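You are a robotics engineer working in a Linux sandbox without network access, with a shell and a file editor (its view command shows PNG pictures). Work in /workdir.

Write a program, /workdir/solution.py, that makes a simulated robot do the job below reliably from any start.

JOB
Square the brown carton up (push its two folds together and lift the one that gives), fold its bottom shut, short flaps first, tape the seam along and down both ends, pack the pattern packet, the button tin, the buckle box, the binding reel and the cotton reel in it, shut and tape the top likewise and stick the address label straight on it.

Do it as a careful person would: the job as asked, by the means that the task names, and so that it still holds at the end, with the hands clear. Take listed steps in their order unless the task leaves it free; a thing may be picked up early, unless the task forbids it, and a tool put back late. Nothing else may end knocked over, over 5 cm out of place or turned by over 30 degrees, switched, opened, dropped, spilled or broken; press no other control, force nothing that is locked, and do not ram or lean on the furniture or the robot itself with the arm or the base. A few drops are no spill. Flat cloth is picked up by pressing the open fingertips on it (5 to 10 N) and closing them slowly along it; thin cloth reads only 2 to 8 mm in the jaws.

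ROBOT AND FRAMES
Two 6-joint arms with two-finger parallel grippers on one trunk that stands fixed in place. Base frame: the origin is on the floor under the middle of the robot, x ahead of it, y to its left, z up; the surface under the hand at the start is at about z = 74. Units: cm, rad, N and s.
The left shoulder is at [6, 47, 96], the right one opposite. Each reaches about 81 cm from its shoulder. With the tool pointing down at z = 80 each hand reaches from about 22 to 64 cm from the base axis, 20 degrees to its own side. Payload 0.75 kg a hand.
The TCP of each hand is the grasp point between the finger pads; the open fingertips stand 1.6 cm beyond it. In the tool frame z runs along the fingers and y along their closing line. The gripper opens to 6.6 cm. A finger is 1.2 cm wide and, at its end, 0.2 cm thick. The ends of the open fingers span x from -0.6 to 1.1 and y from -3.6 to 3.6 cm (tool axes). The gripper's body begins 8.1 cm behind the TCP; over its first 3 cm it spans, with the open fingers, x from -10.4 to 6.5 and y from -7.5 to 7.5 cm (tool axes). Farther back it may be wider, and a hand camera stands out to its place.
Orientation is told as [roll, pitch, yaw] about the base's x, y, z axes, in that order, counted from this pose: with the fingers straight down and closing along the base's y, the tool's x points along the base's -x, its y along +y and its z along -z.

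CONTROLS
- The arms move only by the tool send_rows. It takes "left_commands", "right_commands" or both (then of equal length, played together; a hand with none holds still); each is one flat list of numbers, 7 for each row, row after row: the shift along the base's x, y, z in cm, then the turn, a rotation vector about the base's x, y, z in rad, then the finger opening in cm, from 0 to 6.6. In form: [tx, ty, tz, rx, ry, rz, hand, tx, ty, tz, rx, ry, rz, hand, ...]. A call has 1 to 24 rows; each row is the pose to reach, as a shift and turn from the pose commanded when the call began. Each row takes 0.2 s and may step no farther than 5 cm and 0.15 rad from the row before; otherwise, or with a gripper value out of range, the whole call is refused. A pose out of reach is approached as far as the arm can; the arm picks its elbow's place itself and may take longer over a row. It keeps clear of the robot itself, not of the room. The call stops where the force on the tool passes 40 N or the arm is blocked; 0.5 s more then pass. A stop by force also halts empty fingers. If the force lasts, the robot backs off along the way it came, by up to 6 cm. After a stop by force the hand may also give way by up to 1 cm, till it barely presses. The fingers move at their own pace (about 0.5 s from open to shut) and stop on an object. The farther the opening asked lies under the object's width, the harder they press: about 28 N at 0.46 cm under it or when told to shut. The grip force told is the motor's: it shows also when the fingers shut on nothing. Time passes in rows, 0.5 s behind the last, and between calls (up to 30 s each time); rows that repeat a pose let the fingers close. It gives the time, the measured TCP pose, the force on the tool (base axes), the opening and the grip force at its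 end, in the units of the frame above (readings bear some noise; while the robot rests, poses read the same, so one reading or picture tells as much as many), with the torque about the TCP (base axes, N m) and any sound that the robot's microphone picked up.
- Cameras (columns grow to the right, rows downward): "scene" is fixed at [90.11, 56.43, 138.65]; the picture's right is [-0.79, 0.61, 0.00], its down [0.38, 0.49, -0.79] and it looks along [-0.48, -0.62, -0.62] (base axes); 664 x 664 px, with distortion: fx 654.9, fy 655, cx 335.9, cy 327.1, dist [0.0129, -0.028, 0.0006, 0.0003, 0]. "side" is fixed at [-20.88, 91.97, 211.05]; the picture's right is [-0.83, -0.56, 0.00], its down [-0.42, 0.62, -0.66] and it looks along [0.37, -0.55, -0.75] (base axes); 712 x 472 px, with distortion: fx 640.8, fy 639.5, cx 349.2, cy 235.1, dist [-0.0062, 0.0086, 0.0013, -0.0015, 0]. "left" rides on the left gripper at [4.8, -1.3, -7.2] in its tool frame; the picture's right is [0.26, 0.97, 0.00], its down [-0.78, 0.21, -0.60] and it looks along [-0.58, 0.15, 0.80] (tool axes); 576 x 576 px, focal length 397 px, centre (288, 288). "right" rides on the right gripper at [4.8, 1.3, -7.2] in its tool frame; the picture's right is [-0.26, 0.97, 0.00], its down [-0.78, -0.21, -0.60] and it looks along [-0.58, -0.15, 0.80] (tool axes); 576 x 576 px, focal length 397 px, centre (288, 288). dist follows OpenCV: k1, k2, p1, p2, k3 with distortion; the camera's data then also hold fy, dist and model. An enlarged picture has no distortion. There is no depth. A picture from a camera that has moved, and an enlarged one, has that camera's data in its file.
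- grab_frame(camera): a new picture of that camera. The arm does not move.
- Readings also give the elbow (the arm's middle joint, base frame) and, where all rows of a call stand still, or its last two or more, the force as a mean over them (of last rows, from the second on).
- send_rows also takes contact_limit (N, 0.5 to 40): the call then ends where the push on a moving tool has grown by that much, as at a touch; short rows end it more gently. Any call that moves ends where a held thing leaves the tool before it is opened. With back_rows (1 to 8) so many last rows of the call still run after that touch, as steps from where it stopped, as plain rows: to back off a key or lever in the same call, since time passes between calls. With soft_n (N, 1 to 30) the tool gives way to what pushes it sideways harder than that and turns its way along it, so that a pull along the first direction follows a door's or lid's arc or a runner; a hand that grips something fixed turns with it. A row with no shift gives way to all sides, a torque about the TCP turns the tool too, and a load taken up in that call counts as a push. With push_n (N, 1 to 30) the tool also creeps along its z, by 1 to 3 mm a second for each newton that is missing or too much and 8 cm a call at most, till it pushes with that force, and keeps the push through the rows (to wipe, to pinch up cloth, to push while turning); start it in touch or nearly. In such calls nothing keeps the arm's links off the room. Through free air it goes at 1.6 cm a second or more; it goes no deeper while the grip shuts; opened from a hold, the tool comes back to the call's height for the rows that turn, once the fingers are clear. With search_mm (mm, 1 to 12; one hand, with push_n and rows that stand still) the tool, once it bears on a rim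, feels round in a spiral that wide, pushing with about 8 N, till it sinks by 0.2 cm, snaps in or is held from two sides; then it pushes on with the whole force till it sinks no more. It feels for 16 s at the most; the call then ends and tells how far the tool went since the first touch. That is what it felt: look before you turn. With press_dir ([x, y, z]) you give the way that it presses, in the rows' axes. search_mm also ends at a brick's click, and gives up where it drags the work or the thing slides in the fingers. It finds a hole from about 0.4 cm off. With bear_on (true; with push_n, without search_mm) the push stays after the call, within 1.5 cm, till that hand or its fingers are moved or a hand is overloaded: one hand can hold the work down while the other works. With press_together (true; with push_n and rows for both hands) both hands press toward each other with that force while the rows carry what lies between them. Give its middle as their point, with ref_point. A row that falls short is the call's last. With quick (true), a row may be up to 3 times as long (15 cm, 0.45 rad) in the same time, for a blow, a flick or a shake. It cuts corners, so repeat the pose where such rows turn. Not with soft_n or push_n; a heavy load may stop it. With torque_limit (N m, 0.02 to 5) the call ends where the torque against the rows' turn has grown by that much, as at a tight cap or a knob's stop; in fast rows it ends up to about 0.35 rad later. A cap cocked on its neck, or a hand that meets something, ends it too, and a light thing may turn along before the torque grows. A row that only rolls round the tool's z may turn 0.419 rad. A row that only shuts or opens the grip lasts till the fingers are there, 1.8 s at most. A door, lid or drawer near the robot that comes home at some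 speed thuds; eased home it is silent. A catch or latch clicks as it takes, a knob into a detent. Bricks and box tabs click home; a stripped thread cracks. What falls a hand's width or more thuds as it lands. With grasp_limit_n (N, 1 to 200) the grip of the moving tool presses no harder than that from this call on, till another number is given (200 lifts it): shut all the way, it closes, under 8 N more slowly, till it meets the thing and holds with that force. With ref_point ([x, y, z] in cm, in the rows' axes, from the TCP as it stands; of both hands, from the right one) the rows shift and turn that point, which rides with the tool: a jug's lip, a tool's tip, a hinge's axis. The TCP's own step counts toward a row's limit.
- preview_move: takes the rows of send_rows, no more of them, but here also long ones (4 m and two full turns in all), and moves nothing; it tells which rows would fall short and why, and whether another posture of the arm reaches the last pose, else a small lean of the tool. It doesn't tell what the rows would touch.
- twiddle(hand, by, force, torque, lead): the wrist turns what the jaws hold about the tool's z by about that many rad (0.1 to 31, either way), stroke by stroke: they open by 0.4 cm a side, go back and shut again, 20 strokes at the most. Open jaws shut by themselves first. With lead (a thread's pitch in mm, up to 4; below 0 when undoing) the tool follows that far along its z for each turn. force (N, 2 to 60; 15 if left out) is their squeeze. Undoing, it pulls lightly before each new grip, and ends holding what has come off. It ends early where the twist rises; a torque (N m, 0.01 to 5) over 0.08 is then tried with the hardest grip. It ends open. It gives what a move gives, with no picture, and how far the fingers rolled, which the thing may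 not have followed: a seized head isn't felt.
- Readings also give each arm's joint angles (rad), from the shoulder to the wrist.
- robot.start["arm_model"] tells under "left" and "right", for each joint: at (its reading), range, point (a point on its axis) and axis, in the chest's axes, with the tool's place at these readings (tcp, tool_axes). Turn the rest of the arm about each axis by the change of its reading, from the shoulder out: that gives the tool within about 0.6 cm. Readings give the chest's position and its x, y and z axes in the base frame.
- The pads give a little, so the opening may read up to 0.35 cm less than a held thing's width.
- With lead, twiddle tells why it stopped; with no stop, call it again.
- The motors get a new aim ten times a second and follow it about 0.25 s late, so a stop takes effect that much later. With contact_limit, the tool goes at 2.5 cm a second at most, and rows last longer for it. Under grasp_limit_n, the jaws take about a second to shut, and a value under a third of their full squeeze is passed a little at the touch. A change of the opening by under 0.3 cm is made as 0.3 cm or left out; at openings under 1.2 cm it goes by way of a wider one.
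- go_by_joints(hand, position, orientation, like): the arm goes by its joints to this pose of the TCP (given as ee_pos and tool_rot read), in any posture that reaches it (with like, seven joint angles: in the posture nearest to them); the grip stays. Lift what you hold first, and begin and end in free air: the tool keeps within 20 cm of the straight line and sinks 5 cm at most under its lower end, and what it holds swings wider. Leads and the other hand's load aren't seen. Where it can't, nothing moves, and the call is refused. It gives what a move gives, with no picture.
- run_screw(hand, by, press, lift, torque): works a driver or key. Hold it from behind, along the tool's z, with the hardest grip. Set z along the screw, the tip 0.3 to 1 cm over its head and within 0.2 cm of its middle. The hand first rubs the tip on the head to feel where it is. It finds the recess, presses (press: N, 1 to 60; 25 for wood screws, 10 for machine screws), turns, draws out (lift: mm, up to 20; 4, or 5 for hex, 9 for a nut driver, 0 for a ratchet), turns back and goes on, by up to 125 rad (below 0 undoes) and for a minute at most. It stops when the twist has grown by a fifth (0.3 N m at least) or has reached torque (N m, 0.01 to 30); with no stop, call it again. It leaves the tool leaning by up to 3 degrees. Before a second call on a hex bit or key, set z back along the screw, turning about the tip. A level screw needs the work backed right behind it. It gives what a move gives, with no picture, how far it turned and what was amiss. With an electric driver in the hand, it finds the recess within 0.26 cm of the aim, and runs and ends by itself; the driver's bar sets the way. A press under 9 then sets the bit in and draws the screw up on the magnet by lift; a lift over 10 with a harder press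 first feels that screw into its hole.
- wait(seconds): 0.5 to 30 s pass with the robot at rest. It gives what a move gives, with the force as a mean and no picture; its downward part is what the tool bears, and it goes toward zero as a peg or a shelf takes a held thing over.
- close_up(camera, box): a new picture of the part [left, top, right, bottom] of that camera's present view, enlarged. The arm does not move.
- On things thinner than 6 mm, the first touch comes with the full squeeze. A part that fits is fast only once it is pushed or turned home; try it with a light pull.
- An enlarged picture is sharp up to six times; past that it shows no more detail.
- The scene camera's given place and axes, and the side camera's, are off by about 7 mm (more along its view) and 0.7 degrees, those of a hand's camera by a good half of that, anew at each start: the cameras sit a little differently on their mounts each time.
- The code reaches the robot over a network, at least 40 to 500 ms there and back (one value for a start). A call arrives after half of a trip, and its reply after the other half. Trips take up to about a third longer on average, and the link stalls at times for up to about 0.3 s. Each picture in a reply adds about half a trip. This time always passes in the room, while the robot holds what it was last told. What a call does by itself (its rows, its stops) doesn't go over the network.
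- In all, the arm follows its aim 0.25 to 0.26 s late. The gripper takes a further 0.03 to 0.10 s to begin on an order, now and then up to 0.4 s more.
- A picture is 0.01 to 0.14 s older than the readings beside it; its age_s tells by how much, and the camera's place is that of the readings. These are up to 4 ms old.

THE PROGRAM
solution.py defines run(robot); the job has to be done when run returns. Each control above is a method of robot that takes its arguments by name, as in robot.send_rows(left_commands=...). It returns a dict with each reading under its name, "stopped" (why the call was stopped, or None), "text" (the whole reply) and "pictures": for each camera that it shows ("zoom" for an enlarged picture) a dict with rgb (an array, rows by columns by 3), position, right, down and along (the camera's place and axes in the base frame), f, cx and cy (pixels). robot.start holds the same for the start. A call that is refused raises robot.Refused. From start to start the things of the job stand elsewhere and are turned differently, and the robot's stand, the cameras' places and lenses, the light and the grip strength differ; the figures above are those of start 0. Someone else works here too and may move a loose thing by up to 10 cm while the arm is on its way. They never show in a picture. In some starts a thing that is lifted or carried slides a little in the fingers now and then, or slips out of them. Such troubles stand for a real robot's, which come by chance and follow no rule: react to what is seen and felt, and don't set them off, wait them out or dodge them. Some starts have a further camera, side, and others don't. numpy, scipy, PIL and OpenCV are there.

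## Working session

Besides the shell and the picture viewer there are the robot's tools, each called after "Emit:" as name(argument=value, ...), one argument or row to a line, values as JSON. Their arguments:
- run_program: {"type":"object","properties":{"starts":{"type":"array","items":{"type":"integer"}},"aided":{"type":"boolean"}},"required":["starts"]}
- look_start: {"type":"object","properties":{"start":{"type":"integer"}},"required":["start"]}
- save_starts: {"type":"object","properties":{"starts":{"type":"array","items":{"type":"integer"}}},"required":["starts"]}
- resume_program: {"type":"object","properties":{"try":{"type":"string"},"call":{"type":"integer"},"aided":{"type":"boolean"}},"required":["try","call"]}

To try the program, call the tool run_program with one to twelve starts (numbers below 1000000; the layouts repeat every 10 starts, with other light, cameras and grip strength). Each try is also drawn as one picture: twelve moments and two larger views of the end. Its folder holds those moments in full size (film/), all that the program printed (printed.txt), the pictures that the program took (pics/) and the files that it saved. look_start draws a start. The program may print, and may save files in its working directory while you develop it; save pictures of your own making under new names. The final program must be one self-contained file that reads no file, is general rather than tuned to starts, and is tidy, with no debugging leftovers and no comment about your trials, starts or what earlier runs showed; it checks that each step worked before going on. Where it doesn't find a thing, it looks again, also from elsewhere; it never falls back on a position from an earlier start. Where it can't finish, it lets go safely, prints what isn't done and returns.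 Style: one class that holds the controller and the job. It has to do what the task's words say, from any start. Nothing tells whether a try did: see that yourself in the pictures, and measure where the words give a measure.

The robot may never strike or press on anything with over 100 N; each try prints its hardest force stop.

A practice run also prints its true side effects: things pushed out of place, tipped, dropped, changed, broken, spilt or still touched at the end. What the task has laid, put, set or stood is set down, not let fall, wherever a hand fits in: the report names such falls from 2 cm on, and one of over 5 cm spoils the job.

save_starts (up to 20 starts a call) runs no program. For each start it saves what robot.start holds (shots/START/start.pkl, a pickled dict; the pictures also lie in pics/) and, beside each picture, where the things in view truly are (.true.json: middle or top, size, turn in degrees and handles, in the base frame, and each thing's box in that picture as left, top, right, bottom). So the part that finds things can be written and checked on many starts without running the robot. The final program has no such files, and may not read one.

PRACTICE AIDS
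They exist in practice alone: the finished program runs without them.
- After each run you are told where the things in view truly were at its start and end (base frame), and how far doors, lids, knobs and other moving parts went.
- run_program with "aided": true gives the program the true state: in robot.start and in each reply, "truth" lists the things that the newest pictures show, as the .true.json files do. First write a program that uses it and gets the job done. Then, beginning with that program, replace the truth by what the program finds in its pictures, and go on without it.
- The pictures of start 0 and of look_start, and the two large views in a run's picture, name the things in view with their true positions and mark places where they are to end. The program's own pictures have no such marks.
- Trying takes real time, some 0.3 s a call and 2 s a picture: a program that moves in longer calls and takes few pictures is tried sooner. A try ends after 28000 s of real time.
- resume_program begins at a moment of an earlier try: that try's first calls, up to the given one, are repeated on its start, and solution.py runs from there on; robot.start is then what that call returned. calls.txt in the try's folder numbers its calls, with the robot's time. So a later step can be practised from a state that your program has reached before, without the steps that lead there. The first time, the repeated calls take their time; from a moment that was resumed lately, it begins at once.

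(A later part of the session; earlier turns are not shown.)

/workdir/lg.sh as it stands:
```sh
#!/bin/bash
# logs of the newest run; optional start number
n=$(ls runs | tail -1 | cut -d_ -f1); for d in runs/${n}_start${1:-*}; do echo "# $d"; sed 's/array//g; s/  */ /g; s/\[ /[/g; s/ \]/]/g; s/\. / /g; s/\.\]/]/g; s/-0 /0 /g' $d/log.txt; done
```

```bash
cd /workdir; export PYTHONPATH=/workdir:$PYTHONPATH; echo "--140"; ./lg.sh 140 | sed -n '/shut the top/,/tape the top/p' | grep -v "MOVED" | cut -c1-190; echo "--178"; ./lg.sh 178 | tail -9 | cut -c1-190;  echo "--173"; ./lg.sh 173 | tail -5 | cut -c1-150; tail -4 runs/070_start173/calls.txt; echo "--176"; ./lg.sh 176 | tail -16 | cut -c1-150; echo "--177";  ./lg.sh 177 | sed -n '/stick the label/,$p' | grep -v MOVED | cut -c1-190 | head -8; sed -n '498,504p' runs/070_start177/calls.txt; echo "--174"; ./lg.sh 174 | sed -n '/pack the goods/,/shut the top/p' | sed -n '10,34p' | cut -c1-170
```

```text
--140
== #493 shut the top t963 real2297
#495 fit [39.7 -2.5 84.3 87.2 -18.7 2 -19 1.6] v2 0.02 L68 
#498 90 le[0.3 0 0.3]F[1 -3 6] re[-0.1 -0.1 -0.5]F[0 0 6] th=87 B[l90 r90] T[f-18 l88 r99] C[40.3 -2 79.2] y85
#500 over le[0.5 0.1 0.3]F[1 -5 10] re[0.3 0.5 0.5]F[1 5 13] th=87 B[f90 l90 r90] T[l128 r124] C[40.3 -2 79.2] y85
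#502 let le[0.4 0.1 -0.1]F[8 -7 -1] re[-0.2 0.1 -0.4]F[6 5 -1] th=87 B[r90] T[f-19 b-20 l70 r68] C[40.2 -2 79.2] y85
#505 fit [39.7 -2.6 84.3 87.1 -18.6 66 -18.8 66] v2 0.02 L58 
#508 anchor gap 0.25
#513 fit [39.1 -5.1 145.7 87.5 -15.7 66 -20 66] v2 0.00 L57 err[-0.4 -0.2 0 -1.1 0.1] th=87 B[b90 r90] T[f-18 b-19 l70 r68] C[39.4 -4.9 79.2] y147
#518 49 le[0.4 0.9 -0.5]F[-3 10 6] re[-0.1 -0.1 -0.3]F[2 1 9] th=87 B[r90] T[f46 b-20 l93 r106] C[39.5 -4.7 79.4] y146
#521 fit [39.1 -5.3 145.7 85.6 45.8 84.7 -21.5 85] v2 0.03 L32 err[-0.4 -0.5 -0.5 -0.7 -1.8] th=87 B[f90 l90] T[f46 b-20 l92 r84] C[39.5 -4.8 79.7] y146
#524 near 0.0 le[-0.9 -0.8 -0.1]F[1 7 4] re[0.2 0.2 -0.3]F[-7 -6 0] th=87 B[f90 l90] T[f46 b-20 l92 r84] C[37.7 -6.4 79.5] y143
#526 near 0.0 le[-0.9 -0.9 -0.1]F[1 0 3] re[0.1 0 -0.9]F[-8 -6 0] th=87 B[l90] T[f46 b-20 l92 r84] C[37.6 -6.5 79.5] y143
#528 near 0.0 le[-0.6 -0.5 -0.4]F[0 -1 0] re[-0.2 -0.4 -1.9]F[0 0 6] th=87 B[f90 b90] T[f48 b-20 l92 r86] C[37.8 -6.1 79.4] y143
#530 off le[0.5 0 0]F[2 -8 -4] re[-1.2 0.6 -1.5]F[-2 2 8] th=87 B[b90 r90] T[f40 b-20 l88 r88] C[36.6 -4.5 79.2] y139
#533 far90 le[2 0.5 2]F[2 4 31] re[-1.4 0.1 -2.6]F[-4 -1 7] th=87 B[b90 r90] T[f65 b-28 l89 r96] C[36.9 -4.5 79.2] y140
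#536 held le[3 1.2 0]F[6 5 21] re[0.1 -0.1 -0.5]F[8 5 0] th=87 B[f90 l90] T[f90 b-20 l90 r90] C[35.9 -5.4 79.2] y140
#538 fit [35.7 -5.9 140.4 87.9 90 90 90 90] v2 0.04 L14 err[-0.2 -0.5 0 0.1 0.5] th=87 B[f90 l90] T[f90 b-20 l90 r90] C[35.9 -5.4 79.2] y140
#541 fit [35.5 -5.8 140.4 84.6 90 90 90 89.9] v3 0.07 L27 err[-0.4 -0.4 0 -0.5 -2.8] th=87 B[f90 l90] T[f90 b-20 l90 r90] C[35.9 -5.3 79.2] y141
== #541 tape the top t1054 real2601
--178
#113 30 le[0 0.1 -0]F[-6 8 2] re[0 0 -0.3]F[1 0 4] th=87 B[l30 r70] C[40.7 4.5 86.6] y101
#115 90 le[-0.5 -0.6 -0]F[3 -3 4] re[0.8 -0.4 -0.3]F[-2 -6 0] th=92 B[l92 r68] C[41.6 4.5 86.6] y99
#117 over le[0 -0.9 0.8]F[4 -10 14] re[0.8 -0.4 -0.2]F[-1 -6 1] th=93 B[l127 r68] C[41.5 4.6 86.6] y99
#119 let le[0 -0.1 -0.2]F[0 -1 -5] re[0.4 -0.2 -0.1]F[-2 -6 2] th=87 B[l74 r68] T[f2] C[41.3 4.2 86.7] y101
#122 fit [41.5 4 100.7 93 -0.5 66.2 -0.7 65.5] v2 0.00 L80 err[0.3 -0.3 -0.1 0.5 0.3] th=87 B[l74 r68] T[f2] C[41.2 4.3 86.7] y100
#127 fit [38.3 -5.7 146.9 92.5 -1.5 63 -0.6 67.8] v2 0.01 L77 err[0.1 -0.3 0 0 -0.5] th=87 B[l71 r68] T[f2] C[38.2 -5.4 86.6] y147
#132 49 le[-0.4 -0.3 0.2]F[-2 7 8] re[0.1 -0.2 -0.4]F[1 1 4] th=87 B[b42 l98 r109] C[37.6 -6.3 87.2] y148 TILT4
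#135 fit [37.8 -6.6 147.4 95.2 45.3 95.7 -5.9 89.4] v2 0.12 L30 err[0.1 -0.3 -0.4 -0.8 2.6] th=87 B[b42 l98 r98] C[37.7 -6.3 87] y148 TILT4
TROUBLE fold the bottom shut RuntimeError('the carton is not as it should be') ['fold_bottom:1183', 'fold_long:1132', 'sight:852', 'locate:847']
--173
#221 fit [38.6 -6.1 151.8 92.8 90 90 98.7 90] v2 0.01 L78 
#221 tape heard True
#229 tape [([2.4, 2.1]), ([9.3, 9.4, 9.5, 9.4, 9.7, 9.3, 9.5, 9.3, 9.3, 9.1, 8.7, 8.4, 8.6, 8.1, 7.9, 8.8, 7.8], dtype=float32), ([9.7, 8.3])]
== #229 turn the carton over t381 real1072
TROUBLE turn the carton over Refused('it found no way there; nothing moved') ['turn_over:1431', 'rewind:665', 'call:1669', 'call:67', '_answer:53']
227 375.8 s send_rows
228 376.0 s grab_frame
229 380.9 s send_rows
230 385.0 s send_rows
--176
#377 put gap 5.04 le[-0.3 -0.3 0.2]F[-2 2 5] th=87 B[f90 b90 l90 r90] T[f-16 b-19] C[39.7 -1.2 79.2] y87
#382 fit [39.3 -0.7 87.5 88.1 -16.7 -0.2 -17.3 -0.1] v2 0.05 L39 
#384 search cotton reel [30 38 0] 0.50
#386 fit [34 39.3 0 75] v1 0.14 L3 cotton reel err[-7.7 9.2 0.1] yaw -88.0
#389 search cotton reel [30 37.5 0] 0.52
#391 fit [34.3 39.6 0 75] v1 0.10 L3 cotton reel err[-7.4 9.5 0.1] yaw -88.0
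#394 search cotton reel [30 38 0] 0.52
#396 fit [34.2 39.5 0 75] v1 0.11 L3 cotton reel err[-7.5 9.4 0.1] yaw -88.0
#399 search cotton reel [30 37.5 0] 0.51
#401 fit [34.4 39.3 0 75] v1 0.04 L2 cotton reel err[-7.3 9.2 0.1] yaw -88.0
#404 search cotton reel [30 37.5 0] 0.50
#406 fit [34.6 39.5 0 75] v1 0.06 L3 cotton reel err[-7.1 9.4 0.1] yaw -88.0
#409 search cotton reel [30 38 0] 0.53
#411 fit [34.3 39.6 0 74.9] v1 0.09 L4 cotton reel err[-7.4 9.5 0] yaw -88.0
#414 search cotton reel [30 37.5 0] 0.52
TROUBLE pack the goods RuntimeError('the cotton reel cannot be made out from close by') ['pack:1540', 'put_in:1506', 'close_in:788']
--177
== #497 stick the label on t760 real1990
#499 search address label [50.5 -51 -40] 0.05
#501 search address label [46 -48.5 0] 0.18
 !! #503 find:769 stopped in row 1 (right hand): the force on the tool passed its limit at 40 N (the reading
#504 search address label [46 -48.5 0] 0.32
#512 fit [46.6 -48.2 -0.6 82.5] v3 0.03 L34 address label err[-0.2 -0.1 0.1] yaw -90.0
#516 shut re[-0.1 0 0.4]F[-8 2 10] th=89 B[b90] T[b90] C[40.3 -5.7 79.2] y150
#519 lifted white 0.00
498 760.4 s close_up
499 760.7 s close_up
500 762.7 s send_rows
501 762.8 s grab_frame
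502 768.6 s send_rows
503 772.3 s send_rows
504 772.4 s grab_frame
--174
#282 fit [38.8 -0.6 87.6 87.8 -17.7 2.2 -19.7 1.5] v2 0.04 L79 
#284 search button tin [48 35 0] 1.00
#286 fit [47.7 35 0 75.1] v1 0.00 L13 button tin err[0.1 -0.6 1.4] yaw 71.0
#287 fingers free [2.3 2.9]
#290 fit [47.7 35.1 0 75.2] v1 0.00 L13 button tin err[0.1 -0.5 1.5] yaw 71.0
#293 button tin gap 5.21 20.7 le[0.1 0.1 -0.1]F[-1 1 4] th=88 B[f90 l90] T[f-17] C[39 -0.2 79.2] y88
#299 put gap 5.21 le[0 0 -0]F[-1 2 4] th=88 B[f90 b90 l90 r90] T[b-19] C[39 -0.2 79.2] y88
#304 fit [38.8 -0.6 87.5 87.7 -17.7 1.9 -19.7 1.6] v2 0.03 L81 
#306 search buckle box [51 44 60] 0.82
#308 fit [50.7 43.1 62.3 74.9] v1 0.04 L21 buckle box err[0.2 -1 0] yaw 63.0
#309 fingers free [7.2 3.1]
#313 fit [50.8 43.4 62.1 74.8] v1 0.00 L25 buckle box err[0.3 -0.7 -0.1] yaw 63.0
#316 buckle box gap 3.9 21.3 le[0.2 0.1 0]F[1 -1 3] th=88 B[f90 l90] C[39 -0.2 79.2] y88
 !! #317 put_in:1521 stopped in row 4 (left hand): the held thing left the tool; the commanded pose is now the 
#318 put gap 0.0 le[0 0 0]F[-2 0 1] th=88 B[l90] T[f-17] C[39 -0.2 79.2] y88
#324 fit [38.8 -0.6 87.5 87.7 -17.9 2.5 -19.7 1.6] v2 0.02 L82 
#326 search buckle box [51 43 80] 0.79
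#328 fit [50.9 42.8 66.4 74.7] v1 0.03 L21 buckle box err[0.2 -0.9 -0.2] yaw 67.0
#329 fingers free [8.6 2.8]
#332 fit [51 42.9 66.3 74.9] v1 0.00 L25 buckle box err[0.3 -0.8 -0] yaw 67.0
#335 buckle box gap 3.9 21.1 le[0.1 0 -0]F[1 0 4] th=88 B[f90 l90] C[39 -0.2 79.2] y88
#341 put gap 3.9 le[-0.2 -0.1 0]F[-6 7 4] th=88 B[f90 b90 l90 r90] T[b-19] C[39 -0.2 79.2] y88
#346 fit [38.8 -0.6 87.5 87.7 -17.6 2.4 -19.9 1.6] v2 0.03 L82 
#348 search binding reel [56 32 0] 1.00
#350 fit [55.7 32.2 0 75.3] v1 0.00 L12 binding reel err[0 -0.6 1.5] yaw 71.0
```

```bash
cd /workdir; ls; wc -l src/*.py; cat exp.py; cat mk.sh
```

```text
base.py
dry.py
drymore.py
ed.py
exp.py
fake.py
fin.py
final.py
fit2.py
fit3.pkl
fit3.py
fit4.py
fit_0044.jpg
fit_0047.jpg
fit_0062.jpg
fit_0071.jpg
fit_0076.jpg
fit_0088.jpg
fit_0093.jpg
fit_0103.jpg
fit_0108.jpg
fit_0115.jpg
fit_0126.jpg
fitk.py
geo.py
keys
kin.py
last.sh
lastn.sh
lastz.sh
lg.sh
lib.py
log.txt
mk.sh
mkkeys.py
mont.py
old
pics
reach.py
rec.pkl
runs
shots
solution.py
src
start0
t1.py
t10.py
t11.py
t12.py
t13.py
t14.py
t15.py
t16.py
t17.py
t18.py
t18b.py
t19.py
t2.py
t20.py
t21.py
t22.py
t23.py
t24.py
t25.py
t26.py
t27.py
t28.py
t29.py
t3.py
t30.py
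t31.py
t32.py
t33.py
t34.py
t35.py
t36.py
t37.py
t38.py
t39.py
t4.py
t40.py
t41.py
t42.py
t43.py
t44.py
t45.py
t46.py
t47.py
t48.py
t49.py
t5.py
t50.py
t51.py
t52.py
t53.py
t54.py
t55.py
t56.py
t57.py
t6.py
t7.py
t8.py
t9.py
tcam.py
v
views.pkl
vis.py
vp.py
which
  174 src/00_head.py
  335 src/05_sight.py
    1 src/09_class.py
  180 src/10_motion.py
  170 src/20_look.py
  163 src/30_square.py
  160 src/40_turn.py
  225 src/50_tape.py
   39 src/60_flip.py
  112 src/70_pack.py
   66 src/80_label.py
   30 src/85_job.py
  128 src/90_dev.py
 1783 total
def run(robot):
    s=fresh(robot); play(s)
#!/bin/bash
cd /workdir; cat src/[0-9]*.py exp.py > solution.py; python3 -c "import solution"
```

```bash
cd /workdir; cat src/00_head.py src/10_motion.py
```

```text
"""Square a flat carton, tape its bottom, pack it, tape its top and label it, with two arms."""
import re
from collections import namedtuple
from contextlib import suppress
from types import SimpleNamespace

import cv2
import numpy as np
from scipy.ndimage import map_coordinates
from scipy.optimize import least_squares
from scipy.spatial.transform import Rotation

HANDS = ("left", "right")
UP = np.array([0.0, 0.0, 1.0])
TABLE, CLUTTER = 74.0, 8.5

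# Arm: shoulder places, link lengths (cm), joint ranges (rad) and joint stiffness (N m / rad).
SHOULDER = {"left": np.array([6.0, 47.0, 96.0]), "right": np.array([6.0, -47.0, 96.0])}
MIRROR = {"left": -1.0, "right": 1.0}
UPPER_ARM, FOREARM, HAND, ELBOW_OFFSET = 30.594, 30.0, 19.97, np.arctan2(6, 30)
JOINT_RANGE = np.array([[-3.054, 3.054], [-1.815, 1.2217], [0.035, 3.1067],
                        [-3.054, 3.054], [-1.8326, 2.199], [-3.054, 3.054]])
STIFFNESS = np.array([76.0, 150.0, 230.0, 65.0, 100.0, 15.0])
# Droop of each joint (mrad) for a cm of lever of elbow, wrist, hand and hand camera, and its friction (mrad, share of droop).
WEIGHT = np.array([[0, 0, 0, 0], [0.172, 0.349, 0.37, -0.09], [0, 0.283, 0, 0],
                   [0, 0, 0.97, -0.04], [0, 0, 0.72, -0.19], [0, 0, 0, 0.48]])
FRICTION = np.array([[4.8, 2.1, 2.0, 3.2, 2.6, 6.3], [0, 0.53, 0.88, 0.07, 0.11, 0]])
TIP, MIDDLE, EDGE, OPEN, SPREAD = 1.6, 0.39, 0.49, 6.6, 5.0
# A finger's faces near its end: where they lie in the tool's x and, from the opening, in its y, and how they slope.
FINGER_X, FINGER_Y = [(-0.1, -0.4), (0.88, 0.19)], [(0, 0.12), (0.15, 0.47)]
# How far the six joints (degrees), a hand camera's place (cm) and its axes (degrees) may be from what is read.
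ARM_SPREAD = [1.3, 0.7, 0.7, 3, 1.5, 3, 0.35, 0.35, 0.35, 0.4, 0.4, 0.4]

# Points that outline a hand, in tool axes from the TCP.
OUTLINE = np.array([(x, side * y, z) for side in (-1, 1) for x, y, z in [
    (0, 3.6, 1.6), (0, 0.5, 1.6), (1.8, 4.5, -3), (-1.8, 4.5, -3), (2.8, 7.5, -8.1), (-2.8, 7.5, -8.1), (2.8, 7.5, -12),
    (-2.8, 7.5, -12), (6.5, 2.3, -6.5), (6.5, 2.3, -9), (-7, 2.2, -9), (-10.4, 2.2, -10), (-10.4, 2.2, -14),
    (3.5, 3.5, -16), (-3.5, 3.5, -16), (3.5, 3.5, -23), (-3.5, 3.5, -23)]])

# Carton, between its creases.
LONG, WIDE, HIGH, FLAP, CARD, SLOT = 22.0, 15.0, 10.1, 7.5, 0.35, 0.7
# How far the long flaps stay bent outward while the carton is packed.
SPLAY = 18

# Tape gun, in its own axes: x from handle to roller, z along the roller.
ROLLER, ROLLER_RADIUS, HANDLE = np.array([14.25, -5.0, 0.0]), 1.15, np.array([-5.2, -1.7, 0.0])
ROLL, ROLL_RADIUS = np.array([3.7, 0.6, 0.0]), 5.35
GUN_OUTLINE = np.array([(x, y, z) for z in (-2.9, 2.9) for x, y in [(15.4, -6.2), (15.4, -2.5), (8, 5), (3.7, 6.3), (-2, 3), (-15.3, -1.7)]])

# The goods: their size, the colours looked for from afar and from close by, the width of a round one's coloured part, where they
# are gripped (from their middle), their place in the carton (along it and above its floor) and the lean of the hand there.
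Good = namedtuple("Good", "size colours mark grip place level lean")
GOODS = {"pattern packet": Good((13.0, 5.6, 2.0), ("pale", "pale"), None, -1.2, 2.2, 0.0, 6),
         "button tin": Good((5.4, 5.4, 2.4), ("yellow", "yellow"), 4.3, 0.0, -1.3, 2.0, 10),
         "buckle box": Good((5.6, 4.0, 2.2), ("blue", "blue"), None, 0.0, 4.9, 2.0, -5),
         "binding reel": Good((5.2, 5.2, 2.2), ("green", "green"), 4.1, 0.0, -0.7, 4.4, 10),
         "cotton reel": Good((3.6, 3.6, 5.0), ("white", "pale"), 3.45, 0.0, -7.2, 0.0, 30)}
BOARD = TABLE + 0.9
LABEL, FEEDER = (11.4, 7.6, 0.02), TABLE + 8.4


def vec(*values):
    return np.array(values, float)


def unit(v):
    return np.asarray(v, float) / np.linalg.norm(v)


def sind(a):
    return np.sin(np.radians(a))


def cosd(a):
    return np.cos(np.radians(a))


def heading(a):
    """The level unit vector at an azimuth in degrees."""
    return vec(cosd(a), sind(a), 0)


def azimuth(v):
    return np.degrees(np.arctan2(v[1], v[0]))


def rotation(rotvec):
    return Rotation.from_rotvec(rotvec).as_matrix()


def turn(axis, degrees):
    return rotation(unit(axis) * np.radians(degrees))


def rotvec(R):
    return Rotation.from_matrix(R).as_rotvec()


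def tool_axes(z, y):
    """Tool axes with the fingers along z and their closing line as near to y as it gets."""
    z = unit(z)
    y = unit(y - z * (y @ z))
    return np.column_stack([np.cross(y, z), y, z])


def about_y(a):
    c, s = np.cos(a), np.sin(a)
    return np.array([[c, 0, s], [0, 1, 0], [-s, 0, c]])


def about_z(a):
    c, s = np.cos(a), np.sin(a)
    return np.array([[c, -s, 0], [s, c, 0], [0, 0, 1]])


def forward(hand, q):
    """The TCP's place and axes at the six joint angles q."""
    m = MIRROR[hand]
    waist = about_z(m * q[0])
    fore = waist @ about_y(q[1] + q[2])
    R = fore @ about_z(m * q[3]) @ about_y(q[4]) @ about_z(m * q[5])
    upper = waist @ about_y(q[1] + ELBOW_OFFSET)
    return SHOULDER[hand] + upper[:, 2] * UPPER_ARM + fore[:, 2] * FOREARM + R[:, 2] * HAND, R


def stretch(hand, p, R):
    """How far the wrist is from the shoulder with the tool at this pose."""
    return np.linalg.norm(p - R[:, 2] * HAND - SHOULDER[hand])


def postures(hand, p, R):
    """The two sets of joint angles that reach a pose, or come nearest to it."""
    m = MIRROR[hand]
    w = p - R[:, 2] * HAND - SHOULDER[hand]
    waist = np.arctan2(w[1], w[0])
    bend = np.arccos(np.clip((w @ w - UPPER_ARM ** 2 - FOREARM ** 2) / (2 * UPPER_ARM * FOREARM), -1, 0.95))
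    lift = np.arctan2(np.hypot(w[0], w[1]), w[2]) - np.arctan2(FOREARM * np.sin(bend), UPPER_ARM + FOREARM * np.cos(bend))
    M = (about_z(waist) @ about_y(lift + bend)).T @ R
    roll, pitch, spin = np.arctan2(M[1, 2], M[0, 2]), np.arccos(np.clip(M[2, 2], -1, 1)), np.arctan2(M[2, 1], -M[2, 0])
    arm = [m * waist, lift - ELBOW_OFFSET, bend + ELBOW_OFFSET]
    return (vec(*arm, m * roll, pitch, m * spin),
            vec(*arm, m * (roll - np.copysign(np.pi, roll)), -pitch, m * (spin - np.copysign(np.pi, spin))))


def room(q):
    """The least distance of a joint from the end of its range."""
    return min((q - JOINT_RANGE[:, 0]).min(), (JOINT_RANGE[:, 1] - q).min())


def nearest_posture(hand, p, R, near):
    return min(postures(hand, p, R), key=lambda q: np.abs(q - near).sum())


def yielding(hand, q):
    """The joints' droop under the arm's own weight, and their give for a force and a torque (N, N cm) at the TCP, in rad."""
    def marks(q):
        p, R = forward(hand, q)
        spin = R @ axes.T
        return vec(*p, spin[2, 1], spin[0, 2], spin[1, 0],
                   UPPER_ARM * np.cos(q[1] + ELBOW_OFFSET), p[2] - R[2, 2] * HAND, R[2, 2] * 10, R[2, 0] * 10)

    axes = forward(hand, q)[1]
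    slopes = (np.array([marks(q + 1e-5 * e) for e in np.eye(6)]) - marks(q)) / 1e-5
    return -(slopes[:, 6:] * WEIGHT).sum(axis=1) / 1000, slopes[:, :6] / STIFFNESS[:, None] / 100


def wrench(force, lever=np.zeros(3)):
    """A force that acts at `lever` from the TCP, with its torque."""
    return vec(*force, *np.cross(lever, force))


def at_tip(point, R, edge=0.0, side=0.0):
    """The TCP pose that puts the fingertips' middle at a point, or a spot beside it along the tool's x and y."""
    return point - R @ vec(MIDDLE + edge, side, TIP), R

class Packer:
    """The controller and the job."""

    def __init__(self, robot):
        self.robot = robot
        self.reply = robot.start
        self.sent, self.aim, self.planned, self.push, self.load = {}, {}, {}, {}, {}
        self.slip, self.offset = ({h: np.zeros(6) for h in HANDS} for _ in range(2))
        for h in HANDS:
            self.adopt(h, anew=True)
        self.gap, self.lost = {h: OPEN for h in HANDS}, set()
        self.blocks = {"stand": (vec(0, 0, 0), heading(0), 18, 70, 84), "far side": (vec(82, 0, 0), heading(0), 18, 35, 101)}
        self.white, self.mount, self.lens = {}, {}, {}
        for camera, picture in robot.start["pictures"].items():
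            view = self.seen(camera, picture)
            self.mount[camera] = np.zeros(6)
            self.lens[camera] = SimpleNamespace(origin=view.origin, axes=view.axes, f=view.f, centre=view.centre, size=view.light.shape[::-1])
        self.fixed = [camera for camera in self.lens if camera not in HANDS]
        self.free = self.rim = self.along = self.shear = self.flaps = self.grasp = self.gun = self.taped = None

    # ---------------------------------------------------------------- moving the arms

    def joints(self, hand):
        """The true joint angles: those that are read, and their offsets."""
        return np.delete(vec(*self.reply[hand + "_joint angles"]), 2) + self.offset[hand]

    def pose(self, hand):
        return forward(hand, self.joints(hand))

    def tips(self, hand, edge=0.0, side=0.0):
        p, R = self.pose(hand)
        return p + R @ vec(MIDDLE + edge, side, TIP)

    def adopt(self, hand, anew=False):
        """Take the measured pose as the aim, so that the next move starts free of strain."""
        q = self.planned[hand] = self.joints(hand)
        self.aim[hand], self.push[hand] = forward(hand, q), np.zeros(6)
        if anew:
            self.sent[hand] = forward(hand, q - self.offset[hand] - 0.87 * yielding(hand, q)[0])

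    def order(self, hand, q, force):
        """The pose to ask for so that the soft joints come to rest at q and exert the force."""
        droop, give = yielding(hand, q)
        lead = give @ force - droop
        self.slip[hand] = np.clip(self.slip[hand] + (q - self.planned[hand]) / 0.002, -1, 1)
        self.planned[hand] = q
        lead += 0.9 * self.slip[hand] * (FRICTION[0] / 1000 + FRICTION[1] * np.abs(lead))
        return forward(hand, np.clip(q + lead - self.offset[hand], JOINT_RANGE[:, 0] + 0.01, JOINT_RANGE[:, 1] - 0.01))

    @staticmethod
    def between(starts, ends, step, angle):
        """Poses on straight lines from each hand's start to its end, as many as the longest way needs."""
        swings = {h: rotvec(ends[h][1] @ starts[h][1].T) for h in ends}
        count = int(np.ceil(max(1, *(max(np.linalg.norm(ends[h][0] - starts[h][0]) / step, np.linalg.norm(swings[h]) / angle)
                                     for h in ends))))
        return [(f, {h: (starts[h][0] + (ends[h][0] - starts[h][0]) * f, rotation(swings[h] * f) @ starts[h][1]) for h in ends})
                for f in np.arange(1, count + 1) / count]

    def send(self, rows, **options):
        """Play rows of (place, axes, opening) for each hand; False if the robot stopped on the way."""
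        for first in range(0, len(rows), 24):
            part = rows[first:first + 24]
            commands = {h + "_commands": [float(x) for p, R, gap in (row[h] for row in part)
                                          for x in (*(p - self.sent[h][0]), *rotvec(R @ self.sent[h][1].T), gap)] for h in part[0]}
            self.reply = self.robot.send_rows(**commands, **options)
            short = [int(re.search(r"\d+", why).group()) for name, why in self.reply.items() if "out of reach" in name]
            for h, (p, R, gap) in part[min(short, default=0) - 1].items():
                self.sent[h], self.gap[h] = (p, R), gap
                if short or self.reply["stopped"]:
                    self.adopt(h, anew=bool(self.reply["stopped"]))
                    self.lost.add(h)
            if short or self.reply["stopped"]:
                return False
        return True

    def drive(self, plans, step=4.0, **options):
        """Pass through waypoints of (joint angles, opening, force) in straight lines."""
        rows, last = [], dict(self.sent)
        for points in zip(*plans.values()):
            points = dict(zip(plans, points))
            goals = {h: forward(h, points[h][0]) for h in plans}
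            begin = dict(self.planned)
            for f, poses in self.between(self.aim, goals, step, 0.135):
                orders = {h: self.order(h, nearest_posture(h, *poses[h], begin[h] + (q - begin[h]) * f),
                                        self.push[h] + (force - self.push[h]) * f) for h, (q, gap, force) in points.items()}
                rows += [{h: (*row[h], points[h][1]) for h in plans} for _, row in self.between(last, orders, 4.95, 0.148)]
                last = orders
            for h in plans:
                self.aim[h], self.push[h] = goals[h], points[h][2]
        return self.send(rows, **options)

    def waypoint(self, hand, near, p=None, R=None, gap=None, force=None):
        p = self.aim[hand][0] if p is None else p
        R = self.aim[hand][1] if R is None else R
        return (nearest_posture(hand, p, R, near), self.gap[hand] if gap is None else gap,
                np.zeros(6) if force is None else np.pad(force, (0, 6 - len(force))))

    def follow(self, step=4.0, options=None, **paths):
        """Move one or both hands in straight lines through lists of (place, axes[, opening[, force]])."""
        plans = {}
        for h, path in paths.items():
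            plans[h], near = [], self.planned[h]
            for goal in path:
                plans[h].append(self.waypoint(h, near, *goal))
                near = plans[h][-1][0]
        return self.drive(plans, step, **(options or {}))

    def move(self, step=4.0, options=None, **goals):
        return self.follow(step, options, **{h: [goal] for h, goal in goals.items()})

    def shifted(self, hand, by, gap=None):
        return self.aim[hand][0] + by, self.aim[hand][1], gap

    def headroom(self, hand, p, R, margin=2.0, floor=TABLE + CLUTTER):
        """How far a hand at this pose has to rise to be clear of the table and of what stands on it."""
        points = p + np.vstack([OUTLINE, *self.load.get(hand, ())]) @ R.T
        need = floor + margin - points[:, 2].min()
        for centre, way, half_length, half_width, top in self.blocks.values():
            d = points - centre
            over = (np.abs(d @ way) < half_length + margin) & (np.abs(d @ np.cross(UP, way)) < half_width + margin)
            if over.any():
                need = max(need, top + margin - points[over, 2].min())
        return max(need, 0.0)

    def swing(self, rising=True, **goals):
        """Go to poses along straight lines of the joints, rising over what is in the way."""
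        for h, goal in goals.items():
            if self.planned[h][4] < 0:
                self.rewind(h, *goal[:2])
            elif h in self.lost:
                self.rewind(h, *self.pose(h))
        plans, parts = {}, np.linspace(0, 1, 41)
        for h, (p, R, *rest) in goals.items():
            q0, q1 = self.planned[h], postures(h, p, R)[0]
            line = [q0 + (q1 - q0) * f for f in parts]
            poses = [forward(h, q) for q in line]
            need = np.array([self.headroom(h, *pose) for pose in poses]) * rising
            rise = np.maximum((need - 25 * np.abs(parts[:, None] - parts)).max(axis=1), 0)
            path = [q0] + [nearest_posture(h, pose[0] + UP * dz, pose[1], q) for q, pose, dz in zip(line, poses, rise)] + [q1]
            poses = [forward(h, q) for q in path]
            rows = [max(np.linalg.norm(b[0] - a[0]) / 4.2, np.linalg.norm(rotvec(b[1] @ a[1].T)) / 0.128, 1e-6)
                    for a, b in zip(poses, poses[1:])]
            plans[h] = (np.array(path), np.cumsum([0] + rows), rest[0] if rest and rest[0] is not None else self.gap[h])
        count = int(np.ceil(max(rows[-1] for _, rows, _ in plans.values())))
        return self.drive({h: [(vec(*(np.interp(f * rows[-1], rows, joint) for joint in path.T)), gap, np.zeros(6))
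                               for f in np.arange(1, count + 1) / count] for h, (path, rows, gap) in plans.items()}, 4.9)

    def rewind(self, hand, p, R, posture=0):
        """Go through free air to a pose, with the wrist bent down (posture 0) or up (1)."""
        q = postures(hand, p, R)[posture]
        q = q - self.offset[hand] - yielding(hand, q)[0]
        p, R = forward(hand, q)
        angles = Rotation.from_matrix(R @ np.diag([-1.0, 1.0, -1.0])).as_euler("xyz")
        self.reply = self.robot.go_by_joints(hand=hand, position=p.tolist(), orientation=angles.tolist(), like=np.insert(q, 2, 0).tolist())
        self.adopt(hand)
        self.sent[hand] = (p, R)
        self.lost.discard(hand)

    def settle(self, *hands, within=0.25):
        """Correct what the free hands are still off their aims."""
        off = {h: self.aim[h][0] - self.pose(h)[0] for h in hands}
        late = [h for h in hands if np.linalg.norm(off[h]) > within]
        for h in late:
            self.sent[h] = (self.sent[h][0] - off[h] * np.interp(np.linalg.norm(off[h]), [0.4, 1.2], [0.7, 1]), self.sent[h][1])
        if late:
            self.drive({h: [(self.planned[h], self.gap[h], self.push[h])] for h in late})

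    def grip(self, hand, gap, **options):
        return self.drive({hand: [(self.planned[hand], gap, self.push[hand])]}, **options)

    def land(self, **goals):
        """Lower the fingertips to rest lightly on the table at these poses."""
        self.move(0.8, **{h: (p - UP * 0.45, R) for h, (p, R) in goals.items()})
        for h in goals:
            self.adopt(h)

    def bear(self, hand, force):
        """Press down on what lies under the fingertips, and go on doing so until the hand is moved."""
        self.send([{hand: (*self.sent[hand], self.gap[hand])}] * 6, push_n=force, press_dir=[0, 0, -1], bear_on=True)
```

```bash
cd /workdir; cat src/05_sight.py
```

```text
# -------------------------------------------------------------------- shapes, and fitting them to pictures

CUBE = np.array([(x, y, z) for x in (-0.5, 0.5) for y in (-0.5, 0.5) for z in (-0.5, 0.5)])
# The places of the table, for maps of it from above.
STEP = 0.5
GRID = np.stack(np.meshgrid(np.arange(10, 85, STEP), np.arange(-80, 80, STEP), indexing="ij"), axis=-1)


def block(centre, axes, size):
    return centre + CUBE * size @ np.transpose(axes)


def disc(centre, axes, diameter, height):
    ring = [(cosd(a) * diameter / 2, sind(a) * diameter / 2, z * height) for a in range(0, 360, 15) for z in (-0.5, 0.5)]
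    return centre + np.array(ring) @ np.transpose(axes)


def carton_plates(centre, along, top, shear=90.0, upper=(0, 0, 0, 0), lower=(0, 0, 0, 0)):
    """The walls and flaps of the carton. Flaps are told by how far they are folded in: front, left, back, right."""
    across = np.cross(top, along)
    slant = across * sind(shear) - along * cosd(shear)
    plates = []
    for i, (way, length, out) in enumerate([(along, LONG, -slant * WIDE), (slant, WIDE, along * LONG),
                                            (-along, LONG, slant * WIDE), (-slant, WIDE, -along * LONG)]):
        normal, middle = np.cross(way, top), centre + out / 2
        plates.append(block(middle + normal * CARD / 2, np.transpose([way, top, normal]), (length, HIGH, CARD)))
        for end, angle in ((top, upper[i]), (-top, lower[i])):
            flap, face = end * cosd(angle) - normal * sind(angle), normal * cosd(angle) + end * sind(angle)
            hinge = middle + end * (HIGH / 2 - CARD * (i % 2))
            plates.append(block(hinge + flap * FLAP / 2 + face * CARD / 2, np.transpose([way, flap, face]), (length - SLOT, FLAP, CARD)))
    return plates


def project(view, points):
    local = (np.asarray(points) - view.origin) @ view.axes
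    return local[..., :2] / np.maximum(local[..., 2:], 1.0) * view.f + view.centre


def moved(view, change):
    """The view from a camera that is shifted by change[:3] and turned by change[3:] degrees."""
    return SimpleNamespace(**{**vars(view), "origin": view.origin + change[:3], "axes": rotation(np.radians(change[3:])) @ view.axes})


def outside(view, solids, pixels):
    """How far pixels lie outside the outline of convex solids, in cm at the solids."""
    distance = np.full(len(pixels), np.inf)
    for solid in solids:
        flat = project(view, solid)
        hull = flat[cv2.convexHull(flat.astype(np.float32), returnPoints=False)[:, 0]]
        sides = np.roll(hull, -1, axis=0) - hull
        normals = sides[:, ::-1] * (1, -1) / (np.hypot(*sides.T)[:, None] + 1e-9)
        distance = np.minimum(distance, (normals @ pixels.T - (normals * hull).sum(axis=1)[:, None]).max(axis=0))
    return distance * np.linalg.norm(np.mean([s[0] for s in solids], axis=0) - view.origin) / view.f


def grown(mask, pixels):
    """A mask widened, or below zero narrowed, by so many pixels."""
    size = 2 * abs(int(pixels)) + 1
    return (cv2.dilate if pixels > 0 else cv2.erode)(mask.astype(np.uint8), np.ones((size, size), np.uint8)) > 0


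def cleaned(mask, pixels=1):
    return grown(grown(mask, -pixels), pixels)


def distances(mask):
    """How far each pixel is from a mask."""
    return np.minimum(cv2.distanceTransform((~mask).astype(np.uint8), cv2.DIST_L2, 3), 1e4)


def covered(view, solids):
    """The pixels that solids cover."""
    mask = np.zeros(view.light.shape, np.uint8)
    for solid in solids:
        if ((solid - view.origin) @ view.axes[:, 2]).min() > 1:
            cv2.fillConvexPoly(mask, cv2.convexHull(np.clip(project(view, solid), -1e4, 1e4).round().astype(np.int32)), 1)
    return mask > 0


def evidence(view, thing, backdrop, solids, margin, count=250):
    """Sample pixels of a thing, of the backdrop and of the border between them, within a margin of solids."""
    def sample(mask):
        pixels = np.argwhere(mask & (beyond < reach))[:, ::-1] + 0.5
        return pixels[np.random.default_rng(0).permutation(len(pixels))[:count]]

    model, reach = covered(view, solids), margin * view.f / np.linalg.norm(solids[0][0] - view.origin)
    inward, outward, beyond = distances(thing), distances(backdrop), distances(model) - distances(~model)
    facing = np.sum(np.multiply(np.gradient(inward - outward), np.gradient(beyond)), axis=0) > 0
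    return sample(facing & (inward + outward < 4.5) & (np.abs(inward - outward) < 1.1)), sample(thing), sample(backdrop & (beyond > -reach))


def misfit(view, solids, samples):
    border, thing, backdrop = np.split(outside(view, solids, np.vstack(samples)), np.cumsum([len(s) for s in samples[:2]]))
    return np.concatenate([border, np.maximum(thing, 0), np.minimum(backdrop, 0)])


def fit(misses, guess, spread, scales=(1.5, 0.5, 0.15), start=None):
    """The values near a guess that make the misses least, with ever less regard for large misses."""
    guess, spread = vec(*guess), vec(*spread)

    def residuals(x, scale):
        miss = misses(guess + x * spread) / scale
        return np.concatenate([miss / np.sqrt(1 + miss ** 2) / 2, x])

    def slopes(x, scale):
        return (np.array([residuals(x + 1e-4 * e, scale) for e in np.eye(len(x))]) - residuals(x, scale)).T / 1e-4

    x = np.zeros(len(guess)) if start is None else (start - guess) / spread
    for scale in scales:
        x = least_squares(residuals, x, slopes, args=(scale,), method="lm", ftol=1e-3, xtol=1e-3, max_nfev=25).x
    return guess + x * spread


def match(views, masks, shape, guesses, spread, margins):
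    """Fit a shape to the outlines in views, from each guess and looking ever farther round it, until it fits.

    Gives its values, the share of pixels that speak against them and the length of outline that bears them out."""
    def gather(x, margin, count=250):
        return [evidence(view, *mask, shape(*x), margin, count) for view, mask in zip(views, shown)]

    def misses(x):
        solids = shape(*x)
        return np.concatenate([misfit(view, solids, sample) for view, sample in zip(views, samples)])

    shown, fits, fine = [masks(view) for view in views], [], min(margins) / 2
    for margin in margins:
        for guess in guesses:
            samples = gather(guess, margin)
            x = fit(misses, guess, spread, (margin / 2, margin / 5))
            samples = gather(x, fine)
            x = fit(misses, guess, spread, (fine / 3, 0.12), x)
            samples, solids = gather(x, fine), shape(*x)
            length = sum((np.abs(outside(view, solids, border)) < 0.3).sum() * np.linalg.norm(solids[0][0] - view.origin) / view.f / 2
                         for view, (border, _, _) in zip(views, gather(x, 0.5, 3000)))
            fits.append((x, np.mean(np.abs(np.append(misses(x), 1)) > 0.4), length))
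        best = max(fits, key=lambda result: result[2] * (1 - result[1]) ** 3)
        if best[1] < 0.04:
            break
    return best


def sampled(view, image, points):
    """A picture's values at rows and columns of points; NaN where the picture doesn't reach."""
    pixels = project(view, points).astype(np.float32) - 0.5
    pixels[(points - view.origin) @ view.axes[:, 2] < 1] = -9
    return cv2.remap(image.astype(np.float32), pixels[..., 0], pixels[..., 1], cv2.INTER_LINEAR, borderValue=np.nan)


def overhead(view, image, height):
    """A map of a picture's values on a level plane."""
    return sampled(view, image, np.insert(GRID, 2, height, axis=2))


def mapped(values, points):
    """The values of a map of the table at some points."""
    return map_coordinates(values, ((points[:, :2] - GRID[0, 0]) / STEP).T, order=1, mode="nearest")


def stripe(view, image, line, across, width):
    """How far beside a line of points a stripe of some width runs that is higher than its sides, and by how much it is."""
    aside, half = np.arange(-6, 6.01, 0.05), width / 2
    strip = sampled(view, image, line[:, None] + aside[:, None] * across)
    rises = np.nan_to_num(strip[:, 6:] - strip[:, :-6]).mean(axis=0)
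    height = np.interp(aside - half, aside[3:-3], rises) - np.interp(aside + half, aside[3:-3], rises)
    best = np.argmax(np.where(np.abs(aside) < 3.2, height, -9))
    return aside[best], height[best]


def search(views, sought, around, reach):
    """The x, y and yaw at which a shape best covers a thing and is surrounded by backdrop, and how well it does so."""
    _, signs, _, shape, height, yaws = sought
    maps = [np.nan_to_num(overhead(view, thing * 1.0 - backdrop, height)) for view in views for thing, backdrop in [signs(view)]]
    score, best = np.clip(np.sum(maps, axis=0), -1, 1), (-np.inf, None, 0)
    for yaw in yaws:
        stamp = np.zeros((141 * 5, 141 * 5), np.uint8)
        for solid in shape(0, 0, yaw):
            cv2.fillConvexPoly(stamp, cv2.convexHull((solid[:, 1::-1] / STEP * 5 + 352).round().astype(np.int32)), 1)
        inner, ring = (cv2.filter2D(score, -1, k[2::5, 2::5] / np.float32(k[2::5, 2::5].sum()), borderType=cv2.BORDER_CONSTANT)
                       for k in (grown(stamp, -3), grown(stamp, 14) & ~grown(stamp, 4)))
        merit = np.where(np.linalg.norm(GRID - around[:2], axis=2) < reach, inner + np.minimum(inner, -ring), -2)
        at = np.unravel_index(np.argmax(merit), score.shape)
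        if merit[at] > best[0]:
            best = (merit[at], vec(*GRID[at], yaw), min(inner[at], -ring[at]))
    return best[1:]


def tones(rgb, white=None):
    """Brightness, redness and yellowness of each pixel, against the white of the table."""
    colour = cv2.GaussianBlur(rgb.astype(np.float32), (0, 0), 0.8) + 2
    light, tint = colour.mean(axis=2), np.log(colour[..., :2] / colour[..., 1:])
    if white is None:
        plain = (np.abs(tint).sum(axis=2) < 0.4) & (colour.max(axis=2) < 245)
        white = np.median(tint[plain & (light >= np.percentile(light[plain], 75))], axis=0)
    return light / np.percentile(light, 97), tint[..., 0] - white[0], tint[..., 1] - white[1], white


def card_masks(view):
    """The pixels that show card, and those that show table, wall or floor."""
    light, red, yellow = view.light, view.red, view.yellow
    wooden = cv2.GaussianBlur(np.nan_to_num(1.22 * red - yellow), (0, 0), 3)
    card = (red > 0.12) & (yellow > 0.21) & (yellow < 0.6) & (light > 0.12) & (wooden < 0)
    bare = (red + yellow < 0.24) & (light > 0.45)
    floor = (red > 0.08) & (red < 0.3) & (light > 0.25) & (wooden > 0.012)
    return cleaned(card, 2), cleaned(bare) | cleaned(floor, 4)


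def gun_masks(view):
    """The pixels of the tape gun's red handle and orange roll, and those that are surely something else."""
    warmth = view.red + view.yellow / 2
    return cleaned((warmth > 0.55) & (view.light > 0.1)), cleaned(warmth < 0.42)


def colour_masks(colour):
    """Masks for a printed thing of some colour; pale things stand out from the dark boards only."""
    def masks(view):
        light, red, yellow = view.light, view.red, view.yellow
        white = (light > 0.62) & (np.abs(red) < 0.09) & (yellow < 0.2) | (light > 0.42) & (np.abs(red - 0.03) < 0.06) & (np.abs(yellow - 0.09) < 0.07)
        thing = {"yellow": (yellow > 0.45) & (red < 0.33) & (light > 0.25), "green": (red < -0.11) & (yellow > 0.03) & (light > 0.35),
                 "blue": (red < -0.14) & (yellow < -0.12) & (red + yellow < -0.32), "white": white, "pale": white | (red > 0.3)}[colour]
        letter = np.ceil(0.25 * view.f / (view.origin[2] - TABLE))
        thing = cleaned(grown(grown(cleaned(thing), letter), -letter), letter / 2)
        dark = (light < 0.4) | (light < 0.62) & (red + yellow < -0.04)
        return thing, ~thing & (cleaned(dark, 2) if colour in ("white", "pale") else np.isfinite(light))
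    return masks


def print_masks(view):
    """The pixels of white paper with print on it, and those that are not white."""
    centimetre = view.f / (view.origin[2] - FEEDER) * -view.axes[2, 2]
    light = np.nan_to_num(view.light)
    paper = cv2.morphologyEx(light, cv2.MORPH_CLOSE, np.ones((2 * int(0.25 * centimetre) + 3,) * 2, np.uint8))
    white = colour_masks("white")(view)[0]
    printed = white & cleaned(grown(grown(white, -1) & (light < 0.85 * paper), centimetre), 1.4 * centimetre)
    return printed, ~white & np.isfinite(view.light)


def stuck_masks(view):
    """The pixels of white paper, and those of card and tape."""
    paper = colour_masks("white")(view)[0]
    return paper, cleaned(view.red > 0.12) & ~paper


def good_shape(good):
    """What is looked for of one of the goods: a disc on its top, or its whole body."""
    def shape(x, y, yaw, support=BOARD):
        if good.mark:
            depth = good.size[2] if good.mark > good.size[0] - 0.5 else 0.02
            return [disc(vec(x, y, support + good.size[2] - depth / 2), np.eye(3), good.mark, depth)]
        return [block(vec(x, y, support + good.size[2] / 2), turn(UP, yaw), good.size)]
    return shape


def label_shape(x, y, yaw, height=FEEDER):
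    return [block(vec(x, y, height), turn(UP, yaw), LABEL)]


def gun_solids(centre, axes):
    return [disc(centre + axes @ ROLL, axes, 2 * ROLL_RADIUS, 5.0), block(centre + axes @ vec(-8.8, -1.6, 0), axes, (12.9, 2.3, 3.2))]


def resting_gun(x, y, yaw, height=TABLE + 3.8):
    return gun_solids(vec(x, y, height), turn(UP, yaw))


def lying(x, y, yaw, shear=2.0):
    """The carton on its front wall, whose middle is at x, y; `yaw` points along that wall to the left."""
    along = heading(yaw)
    centre = vec(x, y, TABLE + CARD) + (UP * sind(shear) - along * cosd(shear)) * WIDE / 2
    return carton_plates(centre, along, np.cross(along, UP), shear)


def standing(height):
    """The shape of the carton whose rim is at a height; flaps on the table stand straight or, under a low rim, are shut."""
    def shape(x, y, yaw, shear, *flaps):
        return carton_plates(vec(x, y, height - HIGH / 2), heading(yaw), UP, shear, flaps, [90 * (height < TABLE + HIGH + 2)] * 4)
    return shape


def fingers(gap, length=2.5):
    """The ends of the two fingers, in tool axes."""
    return [np.array([(x + back * slope, side * (gap / 2 + y + back * flare), TIP - back)
                      for back in (0, length) for x, slope in FINGER_X for y, flare in FINGER_Y]) for side in (-1, 1)]


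def carried(view, p, R):
    """A view given in tool axes, with the tool at a pose."""
    return SimpleNamespace(**{**vars(view), "origin": p + R @ view.origin, "axes": R @ view.axes})


def arm_errors(series, carton):
    """Joint offsets and camera mounts of both arms, and the flat carton's place, from each hand's views of it."""
    def placed(hand, view, errors):
        return carried(moved(view, errors[6:]), *forward(hand, view.joints + np.radians(errors[:6])))

    def misses(x):
        plates, parts = lying(*x[:3]), []
        for hand, errors in zip(HANDS, x[3:].reshape(2, -1)):
            parts += [misfit(placed(hand, view, errors), plates, view.samples) for view in series[hand]]
            parts.append(3 * misfit(moved(series[hand][0], errors[6:]), fingers(OPEN), tips[hand]))
        return np.concatenate(parts)

    tips = {}
    for hand, views in series.items():
        light = np.max([view.light for view in views], axis=0)
        border, _, backdrop = evidence(views[0], cleaned(light < 0.38), cleaned(light > 0.48), fingers(OPEN, 0.7), 0.9, 150)
        tips[hand] = (border, border[:0], backdrop)
    x = vec(*carton, *np.zeros(24))
    for margin, scales in ((5, (3, 1.2, 0.5)), (1, (0.25, 0.1))):
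        for hand, errors in zip(HANDS, x[3:].reshape(2, -1)):
            for view in series[hand]:
                view.samples = evidence(placed(hand, view, errors), *card_masks(view), lying(*x[:3]), margin, 150)
        x = fit(misses, vec(*carton, *np.zeros(24)), [3, 3, 3] + ARM_SPREAD * 2, scales, x)
    return x[:3], dict(zip(HANDS, x[3:].reshape(2, -1))), np.mean(np.abs(misses(x)) > 0.3)


def camera_error(views, solids):
    """How a fixed camera is shifted and turned, from its views of card in a known place, and the share of pixels against that."""
    def misses(change):
        return np.concatenate([misfit(moved(view, change), solids, sample) for view, sample in zip(views, samples)])

    change = np.zeros(6)
    for margin, scales in ((5, (2, 0.8)), (1, (0.3, 0.1))):
        samples = [evidence(moved(view, change), *card_masks(view), solids, margin) for view in views]
        change = fit(misses, np.zeros(6), [0.7, 0.7, 0.7, 0.6, 0.6, 0.6], scales, change)
    return change, np.mean(np.abs(np.append(misses(change), 1)) > 0.3) + (len(samples[0][0]) < 100)


# What is looked for on the table: its name, its masks from afar and from close by, its shape, the height of its upper face
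# and the ways it may be turned.
Sought = namedtuple("Sought", "name signs masks shape height yaws")
FLAT_CARTON = Sought("flat carton", card_masks, card_masks, lying, TABLE + 0.7, range(50, 131, 4))
TAPE_GUN = Sought("tape gun", gun_masks, gun_masks, resting_gun, TABLE + 5.5, range(-40, 61, 5))
ADDRESS_LABEL = Sought("address label", print_masks, colour_masks("white"), label_shape, FEEDER, range(-40, 41, 10))
```

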